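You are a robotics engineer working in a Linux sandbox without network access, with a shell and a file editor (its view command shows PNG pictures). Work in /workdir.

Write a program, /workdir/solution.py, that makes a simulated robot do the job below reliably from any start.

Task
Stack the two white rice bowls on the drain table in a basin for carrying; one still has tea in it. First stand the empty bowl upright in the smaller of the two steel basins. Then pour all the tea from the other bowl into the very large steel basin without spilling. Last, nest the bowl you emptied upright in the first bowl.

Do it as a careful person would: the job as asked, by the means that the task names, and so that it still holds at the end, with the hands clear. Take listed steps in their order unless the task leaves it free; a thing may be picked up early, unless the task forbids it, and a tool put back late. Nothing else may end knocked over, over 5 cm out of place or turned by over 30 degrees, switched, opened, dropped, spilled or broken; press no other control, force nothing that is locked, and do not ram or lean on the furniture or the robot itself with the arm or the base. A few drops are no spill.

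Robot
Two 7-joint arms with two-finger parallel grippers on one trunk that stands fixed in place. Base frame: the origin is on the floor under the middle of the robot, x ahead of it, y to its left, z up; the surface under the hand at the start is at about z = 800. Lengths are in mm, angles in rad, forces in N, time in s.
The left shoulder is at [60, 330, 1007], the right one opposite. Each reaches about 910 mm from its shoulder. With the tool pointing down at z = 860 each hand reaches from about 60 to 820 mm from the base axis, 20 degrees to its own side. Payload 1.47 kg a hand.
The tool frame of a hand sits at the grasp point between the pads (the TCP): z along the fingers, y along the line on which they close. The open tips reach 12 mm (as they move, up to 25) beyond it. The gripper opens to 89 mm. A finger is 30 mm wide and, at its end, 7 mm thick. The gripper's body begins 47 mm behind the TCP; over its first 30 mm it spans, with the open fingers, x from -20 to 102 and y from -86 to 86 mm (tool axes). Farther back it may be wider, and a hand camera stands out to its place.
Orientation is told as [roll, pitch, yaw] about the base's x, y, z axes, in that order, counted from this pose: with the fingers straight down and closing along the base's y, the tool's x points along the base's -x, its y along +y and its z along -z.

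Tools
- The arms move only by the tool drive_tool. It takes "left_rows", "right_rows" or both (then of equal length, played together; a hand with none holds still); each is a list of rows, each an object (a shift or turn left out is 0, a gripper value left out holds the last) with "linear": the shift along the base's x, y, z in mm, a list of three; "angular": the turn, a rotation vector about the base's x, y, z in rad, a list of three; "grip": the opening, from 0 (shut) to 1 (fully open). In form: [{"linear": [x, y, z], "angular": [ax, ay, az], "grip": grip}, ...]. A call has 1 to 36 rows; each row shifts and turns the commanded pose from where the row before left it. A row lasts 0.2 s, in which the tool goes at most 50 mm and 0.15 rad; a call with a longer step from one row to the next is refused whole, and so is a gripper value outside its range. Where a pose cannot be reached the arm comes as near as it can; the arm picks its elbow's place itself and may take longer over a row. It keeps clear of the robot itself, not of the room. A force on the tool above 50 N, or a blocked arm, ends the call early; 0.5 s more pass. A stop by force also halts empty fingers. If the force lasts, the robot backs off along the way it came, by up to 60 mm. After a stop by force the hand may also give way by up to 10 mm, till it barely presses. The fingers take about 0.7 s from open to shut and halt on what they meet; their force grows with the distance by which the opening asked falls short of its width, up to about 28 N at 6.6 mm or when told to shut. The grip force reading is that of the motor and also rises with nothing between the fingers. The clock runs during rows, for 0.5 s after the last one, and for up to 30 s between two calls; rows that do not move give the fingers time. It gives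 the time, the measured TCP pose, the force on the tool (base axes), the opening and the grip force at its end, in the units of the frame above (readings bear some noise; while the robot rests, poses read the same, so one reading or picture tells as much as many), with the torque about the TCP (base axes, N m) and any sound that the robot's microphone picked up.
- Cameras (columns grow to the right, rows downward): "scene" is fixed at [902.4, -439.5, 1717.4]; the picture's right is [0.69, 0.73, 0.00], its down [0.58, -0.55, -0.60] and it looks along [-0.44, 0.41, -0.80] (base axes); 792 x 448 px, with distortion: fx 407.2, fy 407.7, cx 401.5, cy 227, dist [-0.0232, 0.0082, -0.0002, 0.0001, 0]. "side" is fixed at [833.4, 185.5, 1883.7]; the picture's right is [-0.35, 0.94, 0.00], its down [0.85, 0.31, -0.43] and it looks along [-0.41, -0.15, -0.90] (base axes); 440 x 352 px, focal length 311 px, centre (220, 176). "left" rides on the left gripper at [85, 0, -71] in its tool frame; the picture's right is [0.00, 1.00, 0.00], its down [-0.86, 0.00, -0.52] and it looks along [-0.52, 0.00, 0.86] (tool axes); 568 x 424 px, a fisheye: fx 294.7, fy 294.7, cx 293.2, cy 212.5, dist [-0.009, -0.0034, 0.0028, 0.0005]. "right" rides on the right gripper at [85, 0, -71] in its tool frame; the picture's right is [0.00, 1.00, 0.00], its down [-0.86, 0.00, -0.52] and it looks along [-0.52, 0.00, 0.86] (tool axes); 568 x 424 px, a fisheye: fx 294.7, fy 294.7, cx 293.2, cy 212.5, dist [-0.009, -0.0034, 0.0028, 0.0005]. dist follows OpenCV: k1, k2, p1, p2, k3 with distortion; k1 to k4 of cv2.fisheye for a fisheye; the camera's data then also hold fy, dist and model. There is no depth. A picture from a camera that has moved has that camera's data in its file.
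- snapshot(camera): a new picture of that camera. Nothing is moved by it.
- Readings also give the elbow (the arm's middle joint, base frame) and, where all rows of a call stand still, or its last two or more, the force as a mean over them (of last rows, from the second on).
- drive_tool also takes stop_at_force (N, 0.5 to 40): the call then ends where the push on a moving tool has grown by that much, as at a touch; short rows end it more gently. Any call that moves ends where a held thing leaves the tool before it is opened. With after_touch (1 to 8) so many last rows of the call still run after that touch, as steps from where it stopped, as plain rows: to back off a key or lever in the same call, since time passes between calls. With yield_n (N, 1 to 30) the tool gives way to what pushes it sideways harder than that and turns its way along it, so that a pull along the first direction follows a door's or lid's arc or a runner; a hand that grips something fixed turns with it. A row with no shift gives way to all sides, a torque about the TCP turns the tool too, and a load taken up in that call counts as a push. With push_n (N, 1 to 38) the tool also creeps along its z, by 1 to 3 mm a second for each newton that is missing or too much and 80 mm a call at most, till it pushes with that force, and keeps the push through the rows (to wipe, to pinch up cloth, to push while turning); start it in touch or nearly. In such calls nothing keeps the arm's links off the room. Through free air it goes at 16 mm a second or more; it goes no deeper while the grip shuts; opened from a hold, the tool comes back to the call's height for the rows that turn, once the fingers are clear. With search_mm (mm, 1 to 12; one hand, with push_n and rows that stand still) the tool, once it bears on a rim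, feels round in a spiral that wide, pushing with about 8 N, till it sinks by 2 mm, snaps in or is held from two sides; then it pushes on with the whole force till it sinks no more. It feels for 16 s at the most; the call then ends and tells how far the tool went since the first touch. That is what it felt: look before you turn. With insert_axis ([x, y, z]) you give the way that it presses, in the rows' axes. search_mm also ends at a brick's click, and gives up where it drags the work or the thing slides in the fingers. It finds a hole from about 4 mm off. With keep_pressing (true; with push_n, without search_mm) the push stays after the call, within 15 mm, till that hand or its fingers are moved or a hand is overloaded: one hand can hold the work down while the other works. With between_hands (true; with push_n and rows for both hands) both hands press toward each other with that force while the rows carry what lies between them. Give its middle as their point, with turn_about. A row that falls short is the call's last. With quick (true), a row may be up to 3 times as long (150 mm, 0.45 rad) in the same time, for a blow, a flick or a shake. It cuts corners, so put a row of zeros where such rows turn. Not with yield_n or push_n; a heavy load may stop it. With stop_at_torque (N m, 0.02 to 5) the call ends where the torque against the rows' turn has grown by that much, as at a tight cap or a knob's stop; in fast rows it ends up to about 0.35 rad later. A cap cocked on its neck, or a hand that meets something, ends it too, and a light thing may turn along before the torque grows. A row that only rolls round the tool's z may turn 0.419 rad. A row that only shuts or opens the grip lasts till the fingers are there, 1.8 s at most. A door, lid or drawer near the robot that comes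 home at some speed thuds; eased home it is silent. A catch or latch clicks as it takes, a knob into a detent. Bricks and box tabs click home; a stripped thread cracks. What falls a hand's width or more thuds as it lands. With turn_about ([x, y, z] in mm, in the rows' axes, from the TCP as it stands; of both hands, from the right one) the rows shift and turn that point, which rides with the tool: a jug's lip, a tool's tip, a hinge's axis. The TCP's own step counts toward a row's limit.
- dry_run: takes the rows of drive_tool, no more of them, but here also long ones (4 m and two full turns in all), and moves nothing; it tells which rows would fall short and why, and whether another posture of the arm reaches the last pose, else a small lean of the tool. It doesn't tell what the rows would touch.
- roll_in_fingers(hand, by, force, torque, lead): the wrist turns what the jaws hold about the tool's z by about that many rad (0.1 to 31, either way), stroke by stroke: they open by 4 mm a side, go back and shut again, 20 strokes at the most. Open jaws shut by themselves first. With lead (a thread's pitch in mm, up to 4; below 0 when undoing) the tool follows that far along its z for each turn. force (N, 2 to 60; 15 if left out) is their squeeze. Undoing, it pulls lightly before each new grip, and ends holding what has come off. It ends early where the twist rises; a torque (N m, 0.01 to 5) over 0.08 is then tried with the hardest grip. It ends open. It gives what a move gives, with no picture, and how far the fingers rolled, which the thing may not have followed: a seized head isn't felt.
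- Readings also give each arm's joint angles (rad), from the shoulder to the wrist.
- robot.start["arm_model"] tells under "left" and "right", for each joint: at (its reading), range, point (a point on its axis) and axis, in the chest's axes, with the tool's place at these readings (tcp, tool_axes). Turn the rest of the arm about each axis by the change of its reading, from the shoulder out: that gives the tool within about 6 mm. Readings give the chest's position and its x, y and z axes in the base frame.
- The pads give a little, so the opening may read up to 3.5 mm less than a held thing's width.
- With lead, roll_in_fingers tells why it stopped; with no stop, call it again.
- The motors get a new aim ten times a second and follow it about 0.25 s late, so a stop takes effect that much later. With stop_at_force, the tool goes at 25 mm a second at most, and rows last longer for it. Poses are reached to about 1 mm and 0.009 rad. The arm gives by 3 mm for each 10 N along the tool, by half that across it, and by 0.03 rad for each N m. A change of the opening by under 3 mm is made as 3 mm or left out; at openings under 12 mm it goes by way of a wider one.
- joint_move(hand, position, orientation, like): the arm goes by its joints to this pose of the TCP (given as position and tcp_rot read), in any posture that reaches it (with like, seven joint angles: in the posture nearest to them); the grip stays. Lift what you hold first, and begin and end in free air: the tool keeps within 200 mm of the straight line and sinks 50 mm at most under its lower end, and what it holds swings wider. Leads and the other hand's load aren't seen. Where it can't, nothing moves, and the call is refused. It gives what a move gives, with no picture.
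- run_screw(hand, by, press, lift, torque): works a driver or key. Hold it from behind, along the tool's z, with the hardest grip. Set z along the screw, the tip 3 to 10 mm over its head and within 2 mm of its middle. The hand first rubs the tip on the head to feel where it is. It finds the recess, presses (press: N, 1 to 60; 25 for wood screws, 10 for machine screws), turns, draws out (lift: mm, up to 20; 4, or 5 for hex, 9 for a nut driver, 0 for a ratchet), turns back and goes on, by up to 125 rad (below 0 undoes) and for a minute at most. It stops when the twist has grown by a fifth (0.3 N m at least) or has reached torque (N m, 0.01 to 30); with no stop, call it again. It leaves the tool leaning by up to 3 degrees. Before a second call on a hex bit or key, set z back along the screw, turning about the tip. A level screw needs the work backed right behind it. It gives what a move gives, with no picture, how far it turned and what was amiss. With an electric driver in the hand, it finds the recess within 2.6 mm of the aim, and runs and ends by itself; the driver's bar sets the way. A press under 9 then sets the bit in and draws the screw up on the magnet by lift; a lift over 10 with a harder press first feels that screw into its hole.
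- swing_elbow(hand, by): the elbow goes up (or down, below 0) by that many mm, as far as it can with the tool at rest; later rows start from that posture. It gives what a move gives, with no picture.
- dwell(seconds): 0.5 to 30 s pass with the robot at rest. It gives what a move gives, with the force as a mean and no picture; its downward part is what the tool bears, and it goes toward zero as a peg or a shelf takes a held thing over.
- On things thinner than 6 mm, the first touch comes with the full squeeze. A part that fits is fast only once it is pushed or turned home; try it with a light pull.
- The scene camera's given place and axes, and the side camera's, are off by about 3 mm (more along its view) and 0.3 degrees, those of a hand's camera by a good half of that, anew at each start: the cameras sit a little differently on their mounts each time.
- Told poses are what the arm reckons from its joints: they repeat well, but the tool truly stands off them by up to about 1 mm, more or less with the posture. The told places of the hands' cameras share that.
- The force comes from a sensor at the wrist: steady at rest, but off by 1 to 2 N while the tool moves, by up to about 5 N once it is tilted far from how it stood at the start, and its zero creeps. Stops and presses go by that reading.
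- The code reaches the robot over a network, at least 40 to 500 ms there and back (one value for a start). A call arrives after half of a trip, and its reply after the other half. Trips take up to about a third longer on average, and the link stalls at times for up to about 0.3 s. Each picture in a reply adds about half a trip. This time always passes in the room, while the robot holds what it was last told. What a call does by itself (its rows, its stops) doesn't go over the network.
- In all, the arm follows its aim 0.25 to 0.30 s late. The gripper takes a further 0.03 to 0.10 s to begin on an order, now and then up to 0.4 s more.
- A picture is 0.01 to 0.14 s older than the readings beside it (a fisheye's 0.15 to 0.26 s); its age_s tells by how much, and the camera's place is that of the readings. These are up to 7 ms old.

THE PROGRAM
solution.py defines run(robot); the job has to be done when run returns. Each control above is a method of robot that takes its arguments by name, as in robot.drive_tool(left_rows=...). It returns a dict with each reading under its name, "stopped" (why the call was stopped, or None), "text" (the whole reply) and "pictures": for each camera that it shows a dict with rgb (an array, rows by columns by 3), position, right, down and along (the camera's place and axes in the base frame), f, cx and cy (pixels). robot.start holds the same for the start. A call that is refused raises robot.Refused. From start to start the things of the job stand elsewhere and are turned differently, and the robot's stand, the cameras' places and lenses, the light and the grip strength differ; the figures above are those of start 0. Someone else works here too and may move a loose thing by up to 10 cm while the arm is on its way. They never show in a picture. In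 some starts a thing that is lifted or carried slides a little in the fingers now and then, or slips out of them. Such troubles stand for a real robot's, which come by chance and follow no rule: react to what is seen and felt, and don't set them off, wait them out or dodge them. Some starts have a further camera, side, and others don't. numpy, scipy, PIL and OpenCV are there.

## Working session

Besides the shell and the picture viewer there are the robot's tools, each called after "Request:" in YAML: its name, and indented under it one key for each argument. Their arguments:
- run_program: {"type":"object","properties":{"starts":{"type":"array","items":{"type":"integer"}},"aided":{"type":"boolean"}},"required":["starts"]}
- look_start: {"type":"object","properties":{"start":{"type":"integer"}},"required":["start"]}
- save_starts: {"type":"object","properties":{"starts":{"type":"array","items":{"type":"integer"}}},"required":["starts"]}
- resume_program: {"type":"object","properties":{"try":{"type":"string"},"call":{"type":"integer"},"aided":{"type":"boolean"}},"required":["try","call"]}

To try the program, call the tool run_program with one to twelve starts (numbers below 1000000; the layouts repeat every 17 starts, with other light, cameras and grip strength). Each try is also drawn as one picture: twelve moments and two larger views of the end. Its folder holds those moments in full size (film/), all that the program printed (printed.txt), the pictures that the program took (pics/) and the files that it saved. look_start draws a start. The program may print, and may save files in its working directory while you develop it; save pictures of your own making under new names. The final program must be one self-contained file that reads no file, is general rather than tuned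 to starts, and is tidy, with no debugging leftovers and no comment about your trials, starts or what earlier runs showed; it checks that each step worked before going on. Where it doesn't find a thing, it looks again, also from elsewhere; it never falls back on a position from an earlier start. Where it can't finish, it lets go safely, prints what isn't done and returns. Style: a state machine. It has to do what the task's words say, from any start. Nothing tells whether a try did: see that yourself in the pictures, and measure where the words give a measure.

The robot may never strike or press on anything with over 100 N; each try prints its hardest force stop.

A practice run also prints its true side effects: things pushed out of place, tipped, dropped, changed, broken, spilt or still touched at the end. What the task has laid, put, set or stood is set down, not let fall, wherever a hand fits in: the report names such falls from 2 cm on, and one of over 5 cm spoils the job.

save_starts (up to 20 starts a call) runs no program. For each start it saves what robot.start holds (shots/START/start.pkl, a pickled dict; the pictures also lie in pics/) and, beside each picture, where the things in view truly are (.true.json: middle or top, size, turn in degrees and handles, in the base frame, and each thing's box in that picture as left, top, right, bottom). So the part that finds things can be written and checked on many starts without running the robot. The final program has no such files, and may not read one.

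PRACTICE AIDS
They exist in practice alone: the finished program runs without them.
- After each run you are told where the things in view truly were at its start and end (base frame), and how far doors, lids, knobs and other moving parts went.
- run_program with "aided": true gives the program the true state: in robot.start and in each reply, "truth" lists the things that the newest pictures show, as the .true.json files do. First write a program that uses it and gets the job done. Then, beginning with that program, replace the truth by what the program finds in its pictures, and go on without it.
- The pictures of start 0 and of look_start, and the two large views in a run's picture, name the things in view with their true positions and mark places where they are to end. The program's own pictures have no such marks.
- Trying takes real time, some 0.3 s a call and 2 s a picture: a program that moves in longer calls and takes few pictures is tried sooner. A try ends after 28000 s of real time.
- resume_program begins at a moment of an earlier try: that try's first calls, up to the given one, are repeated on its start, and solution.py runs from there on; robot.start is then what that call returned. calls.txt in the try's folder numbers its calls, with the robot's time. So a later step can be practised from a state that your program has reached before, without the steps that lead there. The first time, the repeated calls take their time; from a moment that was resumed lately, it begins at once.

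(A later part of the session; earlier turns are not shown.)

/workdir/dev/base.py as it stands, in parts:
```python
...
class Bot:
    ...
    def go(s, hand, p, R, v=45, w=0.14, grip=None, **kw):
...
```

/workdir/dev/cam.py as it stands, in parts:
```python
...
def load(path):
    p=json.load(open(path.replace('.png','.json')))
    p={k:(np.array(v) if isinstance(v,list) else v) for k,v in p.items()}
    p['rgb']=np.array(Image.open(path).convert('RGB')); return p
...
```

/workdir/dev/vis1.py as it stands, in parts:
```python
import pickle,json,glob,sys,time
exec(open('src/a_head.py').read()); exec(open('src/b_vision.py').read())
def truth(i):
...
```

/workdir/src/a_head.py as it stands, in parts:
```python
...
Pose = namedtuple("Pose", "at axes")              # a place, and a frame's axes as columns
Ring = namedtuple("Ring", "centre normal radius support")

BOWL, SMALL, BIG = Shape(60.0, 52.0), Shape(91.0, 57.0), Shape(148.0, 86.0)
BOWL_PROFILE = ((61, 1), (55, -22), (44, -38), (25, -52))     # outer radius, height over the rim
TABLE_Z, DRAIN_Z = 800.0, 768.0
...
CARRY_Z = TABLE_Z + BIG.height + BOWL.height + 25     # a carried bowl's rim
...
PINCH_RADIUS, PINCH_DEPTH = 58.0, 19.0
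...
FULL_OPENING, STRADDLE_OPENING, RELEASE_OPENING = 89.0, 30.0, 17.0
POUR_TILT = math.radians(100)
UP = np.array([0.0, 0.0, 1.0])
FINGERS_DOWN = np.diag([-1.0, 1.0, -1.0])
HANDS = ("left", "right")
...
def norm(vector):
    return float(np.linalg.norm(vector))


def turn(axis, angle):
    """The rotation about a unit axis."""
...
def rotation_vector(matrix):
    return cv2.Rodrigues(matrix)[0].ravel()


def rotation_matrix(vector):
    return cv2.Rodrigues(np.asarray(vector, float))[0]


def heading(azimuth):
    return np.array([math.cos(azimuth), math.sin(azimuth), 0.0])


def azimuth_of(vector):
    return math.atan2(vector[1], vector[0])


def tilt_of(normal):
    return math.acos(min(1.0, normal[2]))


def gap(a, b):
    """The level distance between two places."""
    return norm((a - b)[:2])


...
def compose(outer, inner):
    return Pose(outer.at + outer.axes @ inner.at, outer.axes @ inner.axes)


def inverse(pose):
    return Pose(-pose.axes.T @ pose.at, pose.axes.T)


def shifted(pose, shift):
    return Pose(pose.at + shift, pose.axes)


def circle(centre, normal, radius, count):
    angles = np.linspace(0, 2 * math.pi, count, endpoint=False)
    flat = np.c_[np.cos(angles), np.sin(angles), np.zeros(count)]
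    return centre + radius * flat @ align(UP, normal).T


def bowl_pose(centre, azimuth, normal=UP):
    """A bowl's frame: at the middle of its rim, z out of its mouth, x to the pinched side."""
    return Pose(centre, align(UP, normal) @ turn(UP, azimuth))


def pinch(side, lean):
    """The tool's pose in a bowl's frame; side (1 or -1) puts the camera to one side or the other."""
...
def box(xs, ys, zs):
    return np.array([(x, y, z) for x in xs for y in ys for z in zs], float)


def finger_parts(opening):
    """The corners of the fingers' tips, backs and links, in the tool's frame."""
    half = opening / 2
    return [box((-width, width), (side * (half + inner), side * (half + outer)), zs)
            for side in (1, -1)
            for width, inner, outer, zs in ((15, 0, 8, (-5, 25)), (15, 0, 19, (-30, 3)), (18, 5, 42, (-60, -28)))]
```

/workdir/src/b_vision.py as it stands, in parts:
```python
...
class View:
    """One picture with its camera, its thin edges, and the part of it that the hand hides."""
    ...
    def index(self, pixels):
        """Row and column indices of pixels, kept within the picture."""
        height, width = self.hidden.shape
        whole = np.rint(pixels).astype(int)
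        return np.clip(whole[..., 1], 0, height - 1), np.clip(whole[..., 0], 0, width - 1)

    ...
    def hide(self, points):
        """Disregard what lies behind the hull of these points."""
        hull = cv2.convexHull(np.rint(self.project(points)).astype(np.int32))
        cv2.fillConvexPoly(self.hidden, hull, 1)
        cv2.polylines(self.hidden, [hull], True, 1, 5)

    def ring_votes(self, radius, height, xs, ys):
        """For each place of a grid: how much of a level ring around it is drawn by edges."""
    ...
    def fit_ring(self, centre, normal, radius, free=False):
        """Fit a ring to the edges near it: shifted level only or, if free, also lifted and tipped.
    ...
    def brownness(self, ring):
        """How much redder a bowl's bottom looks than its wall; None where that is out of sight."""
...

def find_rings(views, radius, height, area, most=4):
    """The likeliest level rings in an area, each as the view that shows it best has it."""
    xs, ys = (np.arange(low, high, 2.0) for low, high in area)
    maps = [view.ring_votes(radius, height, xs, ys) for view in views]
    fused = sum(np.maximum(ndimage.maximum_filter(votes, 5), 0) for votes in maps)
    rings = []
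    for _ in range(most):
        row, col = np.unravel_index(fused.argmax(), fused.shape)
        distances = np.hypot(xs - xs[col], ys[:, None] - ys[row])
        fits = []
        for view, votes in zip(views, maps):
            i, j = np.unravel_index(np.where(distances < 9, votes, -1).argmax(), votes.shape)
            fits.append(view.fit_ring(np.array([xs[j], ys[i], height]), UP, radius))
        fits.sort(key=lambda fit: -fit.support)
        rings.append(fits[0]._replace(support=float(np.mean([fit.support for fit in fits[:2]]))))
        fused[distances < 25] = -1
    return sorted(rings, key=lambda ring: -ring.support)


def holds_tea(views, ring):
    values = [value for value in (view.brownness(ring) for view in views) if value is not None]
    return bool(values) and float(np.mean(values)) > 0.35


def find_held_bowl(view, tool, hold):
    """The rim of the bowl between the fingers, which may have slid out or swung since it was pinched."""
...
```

```bash
cd /workdir && python3 - <<'E'
import re
s=open('src/b_vision.py').read()
a=s.index('def find_rings'); b=s.index('def holds_tea')
s=s[:a]+'''def find_rings(views, radius, height, area, avoid=(), most=3):
    """Level rings in an area, the likeliest first, none centred within the rings to avoid."""
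    xs, ys = (np.arange(low, high, 2.0) for low, high in area)
    middle = np.array([xs.mean(), ys.mean(), height])
    errors = [3 + 0.01 * norm(view.origin - middle) for view in views]
    maps = [view.ring_votes(radius, height, xs, ys) for view in views]
    fused = sum(np.maximum(ndimage.maximum_filter(votes, int(0.7 * error) | 1), 0)
                for votes, error in zip(maps, errors))
    for ring in avoid:
        fused[np.hypot(xs - ring.centre[0], ys[:, None] - ring.centre[1]) < ring.radius + 20] = -1
    rings = []
    for _ in range(most):
        row, col = np.unravel_index(fused.argmax(), fused.shape)
        if fused[row, col] < 0.1 * len(views):
            break
        distances = np.hypot(xs - xs[col], ys[:, None] - ys[row])
        fits = []
        for view, votes, error in zip(views, maps, errors):
            i, j = np.unravel_index(np.where(distances < error, votes, -1).argmax(), votes.shape)
            fits.append(view.fit_ring(np.array([xs[j], ys[i], height]), UP, radius))
        weights = np.array([(fit.support ** 2 / error) ** 2 + 1e-12 for fit, error in zip(fits, errors)])
        centre = weights @ np.array([fit.centre for fit in fits]) / weights.sum()
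        rings.append(Ring(centre, UP, radius, float(np.mean(sorted(fit.support for fit in fits)[-2:]))))
        fused[distances < radius] = -1
    return rings


def around(place, reach):
    return [(value - reach, value + reach) for value in place[:2]]


'''+s[b:]
open('src/b_vision.py','w').write(s)
E
cat > dev/vis2.py <<'E'
import pickle,json,glob,sys,time
exec(open('src/a_head.py').read()); exec(open('src/b_vision.py').read())
np.set_printoptions(precision=1,suppress=True)
WALL_LEAN=math.radians(17); PINCH_DEPTH=20
log=pickle.load(open('runs/003_start2/log.pkl','rb')); last=None
for tag,r in log:
    if tag!='snap': last=r; lt=tag; continue
    if 'left' not in r['pictures']: continue
    t0=time.time()
    v=View(r['pictures']['left']); tool=Pose(np.array(last['left_position']),Rotation.from_euler('xyz',last['left_tcp_rot']).as_matrix()@FINGERS_DOWN)
    op=last['left_opening']
    for part in finger_parts(op)+[box((-38,38),(-58,58),(-70,-47))]: v.hide(tool.at+part@tool.axes.T)
    T=[t for t in r['truth'] if 'centre' in t]; line=f'{lt:6s}'
    bowls=[t for t in T if t['name']=='white rice bowl']; held=None
    if 3<op<8:
        g=find_held_bowl(v,tool,pinch(1,0)); held=min(bowls,key=lambda t:norm(t['centre']-tool.at))
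        line+=' held s%.2f e%s tilt %.1f/%d br %s'%(g.support,g.centre-g.normal*25.5-held['centre'],math.degrees(tilt_of(g.normal)),held['tilt'],np.round(v.brownness(g) or -9,2))
        v.hide(np.vstack([circle(g.centre+g.normal*h,g.normal,R,24) for R,h in BOWL_PROFILE]))
    for t in T:
        sh={'white rice bowl':BOWL,'steel basin':SMALL,'big steel basin':BIG}.get(t['name'])
        if sh is None or t is held: continue
        c=np.array(t['centre']); 
        if gap(c,tool.at)>130 or tool.axes[2,2]>-0.8: continue
        rs=find_rings([v],sh.radius,t['foot_top_z'][1]-1 if t['tilt']<1 else c[2]+25.5,around(c+7,130),most=2)
        line+=' | '+t['name'][:5]+' '+' '.join('s%.2f e%s'%(x.support,(x.centre-c)[:2]) for x in rs)
        if sh is BOWL and rs:
            g=v.fit_ring(rs[0].centre,UP,60,True); line+=' free s%.2f e%s tilt %.1f/%d br %s'%(g.support,g.centre-g.normal*25.5-c,math.degrees(tilt_of(g.normal)),t['tilt'],np.round(v.brownness(g) or -9,2))
    print(line,'%.1fs'%(time.time()-t0))
E
python3 dev/vis2.py
```

```text
tip    0.1s
hover  | white s0.65 e[-0.2  0.1] s0.12 e[-94.4  74.2] free s0.84 e[ 0.3 -0.3 -0. ] tilt 2.0/0 br 0.01 0.1s
near   | white s0.66 e[1.6 0. ] s0.12 e[-90.7  77.3] free s0.77 e[ 0.9 -0.1  0.6] tilt 0.5/0 br -0.01 0.1s
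down   | white s0.74 e[ 2.6 -0.6] s0.15 e[-49.   28.9] free s0.83 e[0.7 0.2 0.9] tilt 0.3/0 br -0.0 0.1s
grip   held s0.85 e[1.7 0.4 1.4] tilt 1.9/2 br -0.01 0.4s
lift   held s0.79 e[-1.   1.   2.8] tilt 5.0/4 br 0.01 0.3s
carry  held s0.88 e[-0.2 -1.   1.1] tilt 3.7/4 br 0.0 | steel s0.82 e[-2.1 -0.9] 0.4s
lower  held s0.87 e[ 0.4 -0.9  1.3] tilt 3.1/4 br 0.01 | steel s0.88 e[-0.6 -0.4] s0.18 e[ 128.8 -114. ] 0.4s
set    held s0.92 e[-0.3 -1.   1.1] tilt 2.7/3 br 0.01 | steel s0.64 e[-1.  -0.8] s0.22 e[ 115.  -104.7] 0.4s
grip   | white s0.57 e[ 2.7 -1. ] s0.26 e[ -28.5 -117.2] free s0.76 e[ 0.2 -0.8  1.5] tilt 0.9/0 br 0.01 | steel s0.76 e[-1.   0.6] s0.17 e[ 117.6 -105.6] 0.1s
away   | white s0.49 e[-0.9 -1. ] free s0.96 e[-1.6 -1.8  3.9] tilt 0.5/0 br 0.07 | steel s0.78 e[-1.6 -0.6] 0.1s
hover  | white s0.72 e[1.5 0.3] s0.22 e[-99.5  83.7] free s0.84 e[ 0.1 -0.2  1. ] tilt 1.9/0 br 0.72 0.1s
near   | white s0.64 e[1.5 0.4] s0.18 e[-94.7  35.9] free s0.76 e[0.7 0.2 0.9] tilt 0.4/0 br 0.74 0.1s
down   | white s0.71 e[3.  0.2] s0.14 e[-87.5  22.4] free s0.84 e[0.9 0.5 1.1] tilt 0.4/0 br 0.69 0.1s
grip   held s0.87 e[0.9 0.5 1.7] tilt 1.9/2 br 0.7 0.4s
lift   held s0.88 e[1.5 0.8 1.5] tilt 4.7/5 br 0.73 0.3s
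carry  held s0.73 e[ 0.2 -0.6  2.4] tilt 5.1/4 br 0.85 | big s s0.71 e[-0.2 -0.9] 0.4s
pour   held s0.75 e[1.3 1.1 1.3] tilt 29.2/29 br 1.51 | big s s0.62 e[-0.2  0.8] 0.4s
pour   held s0.74 e[ 1.9  0.6 -0. ] tilt 53.2/54 br -0.06 | big s s0.44 e[ 6.  -1.1] 0.4s
pour   held s0.78 e[ 1.9  1.  -0.3] tilt 79.4/79 br 0.02 0.3s
pour   held s0.73 e[2.9 0.1 1.2] tilt 103.6/104 br 0.02 0.4s
back   held s0.82 e[ 0.4 -1.   1.7] tilt 3.5/4 br 0.04 | big s s0.66 e[-2.   1.3] 0.4s
carry  held s0.82 e[0.6 0.8 1.6] tilt 4.0/4 br 0.01 | white s0.71 e[-1.1 -1.2] s0.13 e[-92.2 116.5] free s0.96 e[-2.  -2.1  3.2] tilt 0.8/0 br 0.07 | steel s0.84 e[-1.6 -0.4] 0.4s
lower  held s0.81 e[1.3 0.  0.9] tilt 4.1/4 br 0.01 | white s0.72 e[ 1.3 -0.1] s0.22 e[ -13.9 -119.2] free s0.72 e[ 1.  -0.4 -0.7] tilt 0.7/0 br -9 | steel s0.89 e[-1.4 -0.5] s0.18 e[ 132.5 -115.5] 0.4s
set    held s0.84 e[-0.2 -0.9  0.8] tilt 3.2/4 br 0.01 | white s0.40 e[-36.6   7.2] s0.30 e[  5.9 -29.4] free s0.45 e[-35.7   8.9   3. ] tilt 4.4/0 br 0.05 | steel s0.80 e[-1.2 -0.2] s0.19 e[ 125.2 -103.1] 0.5s
grip   | white s0.28 e[ 1.  -1.4] s0.22 e[-89.1  79.6] free s0.40 e[-0.9 -1.9  1.5] tilt 2.0/0 br 0.03 | steel s0.73 e[-1.3 -0.1] s0.18 e[ 124.7 -105. ] | white s0.47 e[-4.8 -1.9] s0.27 e[ -43.3 -113.8] free s0.59 e[-5.8 -2.4  0.3] tilt 1.3/6 br 0.02 0.2s
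away   | white s0.50 e[ 5.4 -2.5] s0.17 e[132.8 -58.7] free s0.60 e[ 1.7 -0.8  7.8] tilt 4.1/0 br 0.06 | steel s0.76 e[-0.4 -0.1] | white s0.64 e[ 0.2 -1.5] s0.18 e[124.1 -62.5] free s0.88 e[-2.1 -1.9  3.6] tilt 4.3/6 br 0.07 0.2s
```

```bash
cd /workdir && sed -i 's/Shape(60.0, 52.0)/Shape(60.7, 52.0)/' src/a_head.py && cat > src/c_plan.py <<'E'

# ---------------------------------------------------------------- paths and planning
# A path is a function from 0..1 to a Pose.

Option = namedtuple("Option", "hold azimuth paths cost")      # one way to do one leg of a bowl's trip
Obstacle = namedtuple("Obstacle", "centre radius")            # an upright cylinder; centre is its top's

HAND_POINTS = np.vstack([box((-18, 18), (-57, 57), (-30,)),
                         box((-38, 0, 38), (-55, -20, 20, 55), (-55, -85, -115)),
                         box((70, 102), (-25, 25), (-50, -80, -105))])
LINK_RADIUS = 55.0


def yaw_between(a, b):
    change = b.axes @ a.axes.T
    return math.atan2(change[1, 0] - change[0, 1], change[0, 0] + change[1, 1])


def line(a, b, long_way=False):
    """The straight path between two poses; it turns about the vertical the short or the long way."""
    yaw = yaw_between(a, b)
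    rest = rotation_vector(turn(UP, -yaw) @ b.axes @ a.axes.T)
    if long_way:
        yaw -= math.copysign(2 * math.pi, yaw)
    return lambda t: Pose(a.at + (b.at - a.at) * t, turn(UP, yaw * t) @ rotation_matrix(rest * t) @ a.axes)


def lines(a, b):
    return [line(a, b)] + ([line(a, b, True)] if abs(yaw_between(a, b)) > 1.2 else [])


def carrying(path, hold):
    """The tool's path that takes the bowl it holds along a path."""
    return lambda t: compose(path(t), hold)


def part_of(path, begin, end):
    return lambda t: path(begin + (end - begin) * t)


def steps_for(path, shift, angle):
    """How many even steps of at most this shift and angle the path takes."""
    poses = [path(t) for t in np.linspace(0, 1, 9)]
    return max(1, math.ceil(8 * max(max(norm(b.at - a.at) / shift, norm(rotation_vector(b.axes @ a.axes.T)) / angle)
                                    for a, b in zip(poses, poses[1:]))))


def waypoints(paths, shift=50, angle=0.2):
    return [path(t) for path in paths for t in np.linspace(0, 1, steps_for(path, shift, angle) + 1)[1:]]


def backed_off(bowl, distance):
    """The bowl's frame drawn back along the pinched wall: how the fingers come and go."""
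    return shifted(bowl, bowl.axes @ [math.sin(WALL_LEAN), 0, math.cos(WALL_LEAN)] * distance)


def lifting(bowl):
    """A bowl's path up to the carrying height, where it is level and a little nearer the hand."""
    azimuth = azimuth_of(bowl.axes[:, 0])
    rise = line(bowl, bowl_pose(np.r_[bowl.at[:2], CARRY_Z], azimuth))
    return lambda t: shifted(rise(t), heading(azimuth) * 25 * t ** 3)


def pouring(basin, azimuth, tilt=POUR_TILT):
    """A bowl's path as it tips away from the hand, its lip low over the middle of the basin."""
    ahead = -heading(azimuth)

    def path(t):
        axes = turn(np.cross(UP, ahead), tilt * t) @ turn(UP, azimuth)
        lip = basin + ahead * (40 - 60 * t) + UP * (14 - 36 * t)
        return Pose(lip + axes[:, 0] * BOWL.radius, axes)
    return path


def clearance(points, obstacles, floor):
    least = points[:, 2].min() - floor
    for centre, radius in obstacles:
        beside = np.linalg.norm(points[:, :2] - centre[:2], axis=1) - radius
        least = min(least, np.maximum(beside, points[:, 2] - centre[2]).min())
    return least


class Arm:
    """A model of one arm that, like the real one, follows the tool with the least joint motion."""

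    def __init__(self, start, hand):
        model = start["arm_model"][hand]
        chest = Pose(np.array(start["chest position"], float), np.array(start["chest axes"], float).T)
        self.home = np.array(model["at"])
        self.low, self.high = np.array(model["range"]).T
        self.points = chest.at + np.array(model["point"]) @ chest.axes.T
        self.axes = np.array(model["axis"]) @ chest.axes.T
        self.axes /= np.linalg.norm(self.axes, axis=1)[:, None]
        tool_axes = Rotation.from_matrix(np.array(model["tool_axes"]).T).as_matrix()
        self.tool = compose(chest, Pose(np.array(model["tcp"]), tool_axes))
        self.shoulder = self.points[0]
        self.reach = max(norm(self.forward(np.r_[0, 0, 0, bend, 0, 0, 0])[1][4] - self.shoulder)
                         for bend in np.linspace(self.low[3], self.high[3], 60))

    def forward(self, joints):
        """The tool's pose, and a point and the axis of each joint."""
        rotation, shift = np.eye(3), np.zeros(3)
        points, axes = np.empty((7, 3)), np.empty((7, 3))
        for n, angle in enumerate(joints - self.home):
            points[n], axes[n] = rotation @ self.points[n] + shift, rotation @ self.axes[n]
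            rotation = rotation @ turn(self.axes[n], angle)
            shift = points[n] - rotation @ self.points[n]
        return compose(Pose(shift, rotation), self.tool), points, axes

    def follow(self, joints, paths, obstacles):
        """The cost of some paths (infinite where they can't be followed), and the joints after them."""
        worst, travel = np.ones(6), 0.0
        for goal in waypoints(paths):
            before = joints
            for attempt in range(4):
                tool, points, axes = self.forward(joints)
                error = np.r_[(goal.at - tool.at) / 300, rotation_vector(goal.axes @ tool.axes.T)]
                if attempt and abs(error).max() < 0.006:
                    break
                jacobian = np.vstack([np.cross(axes, tool.at - points).T / 300, axes.T])
                joints = joints + jacobian.T @ np.linalg.solve(jacobian @ jacobian.T + 1e-3 * np.eye(6), error)
            links = np.array([points[3], (points[3] + points[4]) / 2, points[4], points[6],
                              goal.at - goal.axes[:, 2] * 170])
            margins = (2 - abs(error).max() / 0.01,
                       (self.reach - 4 - norm(points[4] - self.shoulder)) / 40,
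                       (np.minimum(joints - self.low, self.high - joints).min() - 0.05) / 0.35,
                       (0.9 - abs(joints - before).max()) / 0.45,
                       (clearance(goal.at + HAND_POINTS @ goal.axes.T, obstacles, TABLE_Z + 15) - 3) / 15,
                       (clearance(links, obstacles, TABLE_Z) - LINK_RADIUS) / 30)
            worst = np.minimum(worst, margins)
            if worst.min() < 0:
                return math.inf, joints
            travel += norm(joints - before)
        return float(((1 - worst) ** 2).sum()) + 0.02 * travel, joints

    def rank(self, joints, options, obstacles):
        """The options that can be followed, the best first, as (cost, joints after, option)."""
        rated = [(*self.follow(joints, option.paths, obstacles), option) for option in options]
        return sorted(((cost + option.cost, after, option) for cost, after, option in rated if cost < math.inf),
                      key=lambda entry: entry[0])

    def picks(self, tool, ring, obstacles):
        """Ways to go to a bowl, pinch it and lift it."""
        around_bowl = [other for other in obstacles if gap(other.centre, ring.centre) > other.radius]
        fingers = np.vstack(finger_parts(STRADDLE_OPENING))
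        for offset in (0, -0.35, 0.35, -0.7, 0.7, -1.1, 1.1, -1.5, 1.5):
            azimuth = azimuth_of(self.shoulder - ring.centre) + offset
            bowl = bowl_pose(ring.centre, azimuth, ring.normal)
            for side in (1, -1):
                for lean in (0, 0.3, 0.6) if offset else (0,):
                    hold = pinch(side, math.copysign(lean, offset * side))
                    grasp, hover = compose(bowl, hold), compose(backed_off(bowl, 115), hold)
                    if (clearance(grasp.at + HAND_POINTS @ grasp.axes.T, obstacles, TABLE_Z + 15) < 3
                            or clearance(grasp.at + fingers @ grasp.axes.T, around_bowl, DRAIN_Z) < 3):
                        continue
                    for path in lines(tool, hover):
                        yield Option(hold, azimuth, [path, line(hover, grasp), carrying(lifting(bowl), hold)],
                                     0.1 * abs(offset) + 1.2 * lean)

    def pours(self, tool, hold, basin):
        """Ways to take the held bowl over a basin, tip it out and bring it back up."""
        bowl = compose(tool, inverse(hold))
        for azimuth in np.arange(0, 2 * math.pi, math.pi / 8):
            tipping = pouring(basin, azimuth)
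            over = bowl_pose(np.r_[tipping(0).at[:2], CARRY_Z], azimuth)
            for path in lines(bowl, over):
                legs = [path, line(over, tipping(0)), tipping, part_of(tipping, 1, 0), line(tipping(0), over)]
                yield Option(hold, azimuth, [carrying(leg, hold) for leg in legs], 0.0)

    def settings(self, tool, hold, seat):
        """Ways to take the held bowl over a seat, lower it and draw the hand back."""
        bowl = compose(tool, inverse(hold))
        for offset in (0, -0.4, 0.4, -0.8, 0.8, -1.2, 1.2, -1.7, 1.7):
            azimuth = azimuth_of(self.shoulder - seat) + offset
            over, down = bowl_pose(np.r_[seat[:2], CARRY_Z], azimuth), bowl_pose(seat, azimuth)
            for path in lines(bowl, over):
                legs = [path, line(over, down), line(down, backed_off(down, 50))]
                yield Option(hold, azimuth, [carrying(leg, hold) for leg in legs], 0.05 * abs(offset))

    def parkings(self, tool):
        """Ways to a place of rest, high up and out to the arm's own side."""
        place = self.shoulder + [210, math.copysign(210, self.shoulder[1]), 190]
        for yaw in np.arange(0, 2 * math.pi, math.pi / 4):
            for path in lines(tool, Pose(place, turn(UP, yaw) @ FINGERS_DOWN)):
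                yield Option(None, yaw, [path], 0.0)

    def plan(self, joints, tool, legs, obstacles, wanted=4):
        """Options for the first of some legs that let the others follow, by the cost of the whole.

        A leg makes its options from the tool's pose and its hold on the bowl."""
        def cost_of_rest(joints, option, rest):
            if not rest:
                return 0.0
            for cost, after, following in self.rank(joints, rest[0](option.paths[-1](1), option.hold), obstacles)[:4]:
                cost += cost_of_rest(after, following, rest[1:])
                if cost < math.inf:
                    return cost
            return math.inf

        found = []
        for cost, after, option in self.rank(joints, legs[0](tool, None), obstacles)[:30]:
            cost += cost_of_rest(after, option, legs[1:])
            if cost < math.inf:
                found.append((cost, option))
                if len(found) >= wanted:
                    break
        return sorted(found, key=lambda entry: entry[0])

E
cat > dev/plan2.py <<'E'
import pickle,json,glob,sys,time
exec(open('src/a_head.py').read()); exec(open('src/c_plan.py').read())
rng=np.random.default_rng(int(sys.argv[2]) if len(sys.argv)>2 else 0); J=float(sys.argv[1])
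for i in range(17):
    s=pickle.load(open(f'shots/{i}/start.pkl','rb')); T=json.load(open(f'shots/{i}/pics/000_scene.true.json'))['things']
    bowls=sorted([t['centre'] for t in T if t['name']=='white rice bowl'],key=lambda c:c[1])
    e,t=[np.array([*b[:2],820.]) for b in bowls]
    sm=np.array([*[x for x in T if x['name']=='steel basin'][0]['centre'][:2],857.]); bg=np.array([*[x for x in T if x['name']=='big steel basin'][0]['centre'][:2],886.])
    line_=f'{i:2d}'
    for job,c,o in (('empty',e,t),('tea',t,None)):
        c=c+heading(rng.uniform(-1.5,1.5))*J
        obs=[Obstacle(sm,92),Obstacle(bg,149)]+([Obstacle(o,61)] if o is not None else [])
        for h in HANDS:
            t0=time.time()
            a=Arm(s,h); tool=Pose(np.array(s[h+'_position']),Rotation.from_euler('xyz',s[h+'_tcp_rot']).as_matrix()@FINGERS_DOWN)
            ob=obs+[Obstacle(np.array([60,-a.shoulder[1],1150.]),110),Obstacle(np.array([0,0,2000.]),50),Obstacle(a.shoulder,70)]
            ring=Ring(c,UP,60,1)
            legs=[lambda tool,hold:a.picks(tool,ring,ob)]+([lambda tool,hold:a.pours(tool,hold,bg)] if job=='tea' else [])+[lambda tool,hold:a.settings(tool,hold,sm+UP*(13 if job=='tea' else 0))]
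            f=a.plan(np.array(s[h+'_joint angles']),tool,legs,ob)
            line_+=f' | {job} {h[0]} '+('%.2f (%.2f) '%(f[0][0],f[0][1].cost) if f else '----------- ')+'%4.1fs'%(time.time()-t0)
    print(line_,flush=True)
E
python3 dev/plan2.py 0
```

```text
 0 | empty l 0.31 (0.00)  0.6s | empty r 0.20 (0.07)  0.5s | tea l 1.12 (0.03)  3.0s | tea r 0.63 (0.00)  2.0s
 1 | empty l 0.25 (0.03)  0.8s | empty r -----------  1.3s | tea l 0.35 (0.03)  1.9s | tea r ----------- 14.2s
 2 | empty l 0.22 (0.03)  0.9s | empty r 0.20 (0.07)  0.6s | tea l 0.89 (0.00)  1.9s | tea r 0.29 (0.00)  1.9s
 3 | empty l 0.18 (0.00)  0.7s | empty r 0.09 (0.00)  0.7s | tea l 0.90 (0.00)  2.0s | tea r 0.28 (0.00)  2.0s
 4 | empty l 0.22 (0.03)  0.7s | empty r 0.21 (0.07)  0.6s | tea l 0.90 (0.03)  2.1s | tea r 0.31 (0.03)  2.0s
 5 | empty l 0.20 (0.03)  0.5s | empty r 0.19 (0.07)  0.6s | tea l 0.28 (0.00)  1.7s | tea r 0.29 (0.00)  2.0s
 6 | empty l 0.24 (0.03)  0.9s | empty r 0.21 (0.07)  0.7s | tea l 0.30 (0.00)  1.8s | tea r 0.28 (0.00)  2.4s
 7 | empty l -----------  0.2s | empty r 0.21 (0.07)  0.5s | tea l 0.99 (0.39)  4.0s | tea r 0.47 (0.00)  2.4s
 8 | empty l 0.43 (0.03)  0.5s | empty r 0.20 (0.07)  0.5s | tea l 0.28 (0.00)  1.5s | tea r 0.29 (0.00)  2.1s
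 9 | empty l 1.31 (0.39)  0.3s | empty r 0.24 (0.11)  0.6s | tea l 1.02 (0.43)  4.3s | tea r 0.29 (0.00)  1.9s
10 | empty l 0.22 (0.03)  0.6s | empty r 0.20 (0.07)  0.6s | tea l 0.28 (0.00)  2.2s | tea r 0.28 (0.00)  2.1s
11 | empty l 0.29 (0.03)  0.7s | empty r 0.21 (0.07)  0.6s | tea l 0.45 (0.07)  2.4s | tea r -----------  0.3s
12 | empty l 0.25 (0.03)  0.6s | empty r 0.21 (0.07)  0.5s | tea l 0.32 (0.00)  1.8s | tea r 0.27 (0.00)  2.1s
13 | empty l 0.24 (0.03)  0.7s | empty r 0.25 (0.07)  0.5s | tea l 0.29 (0.00)  2.2s | tea r 0.29 (0.00)  2.8s
14 | empty l 0.27 (0.03)  0.7s | empty r 0.18 (0.03)  0.6s | tea l 0.32 (0.00)  1.9s | tea r 0.31 (0.03)  1.9s
15 | empty l 0.25 (0.03)  0.7s | empty r 0.21 (0.07)  0.6s | tea l 0.32 (0.00)  1.6s | tea r 0.29 (0.00)  1.9s
16 | empty l 0.25 (0.03)  0.6s | empty r 0.20 (0.07)  0.5s | tea l 0.33 (0.00)  2.0s | tea r 0.30 (0.00)  2.1s
```

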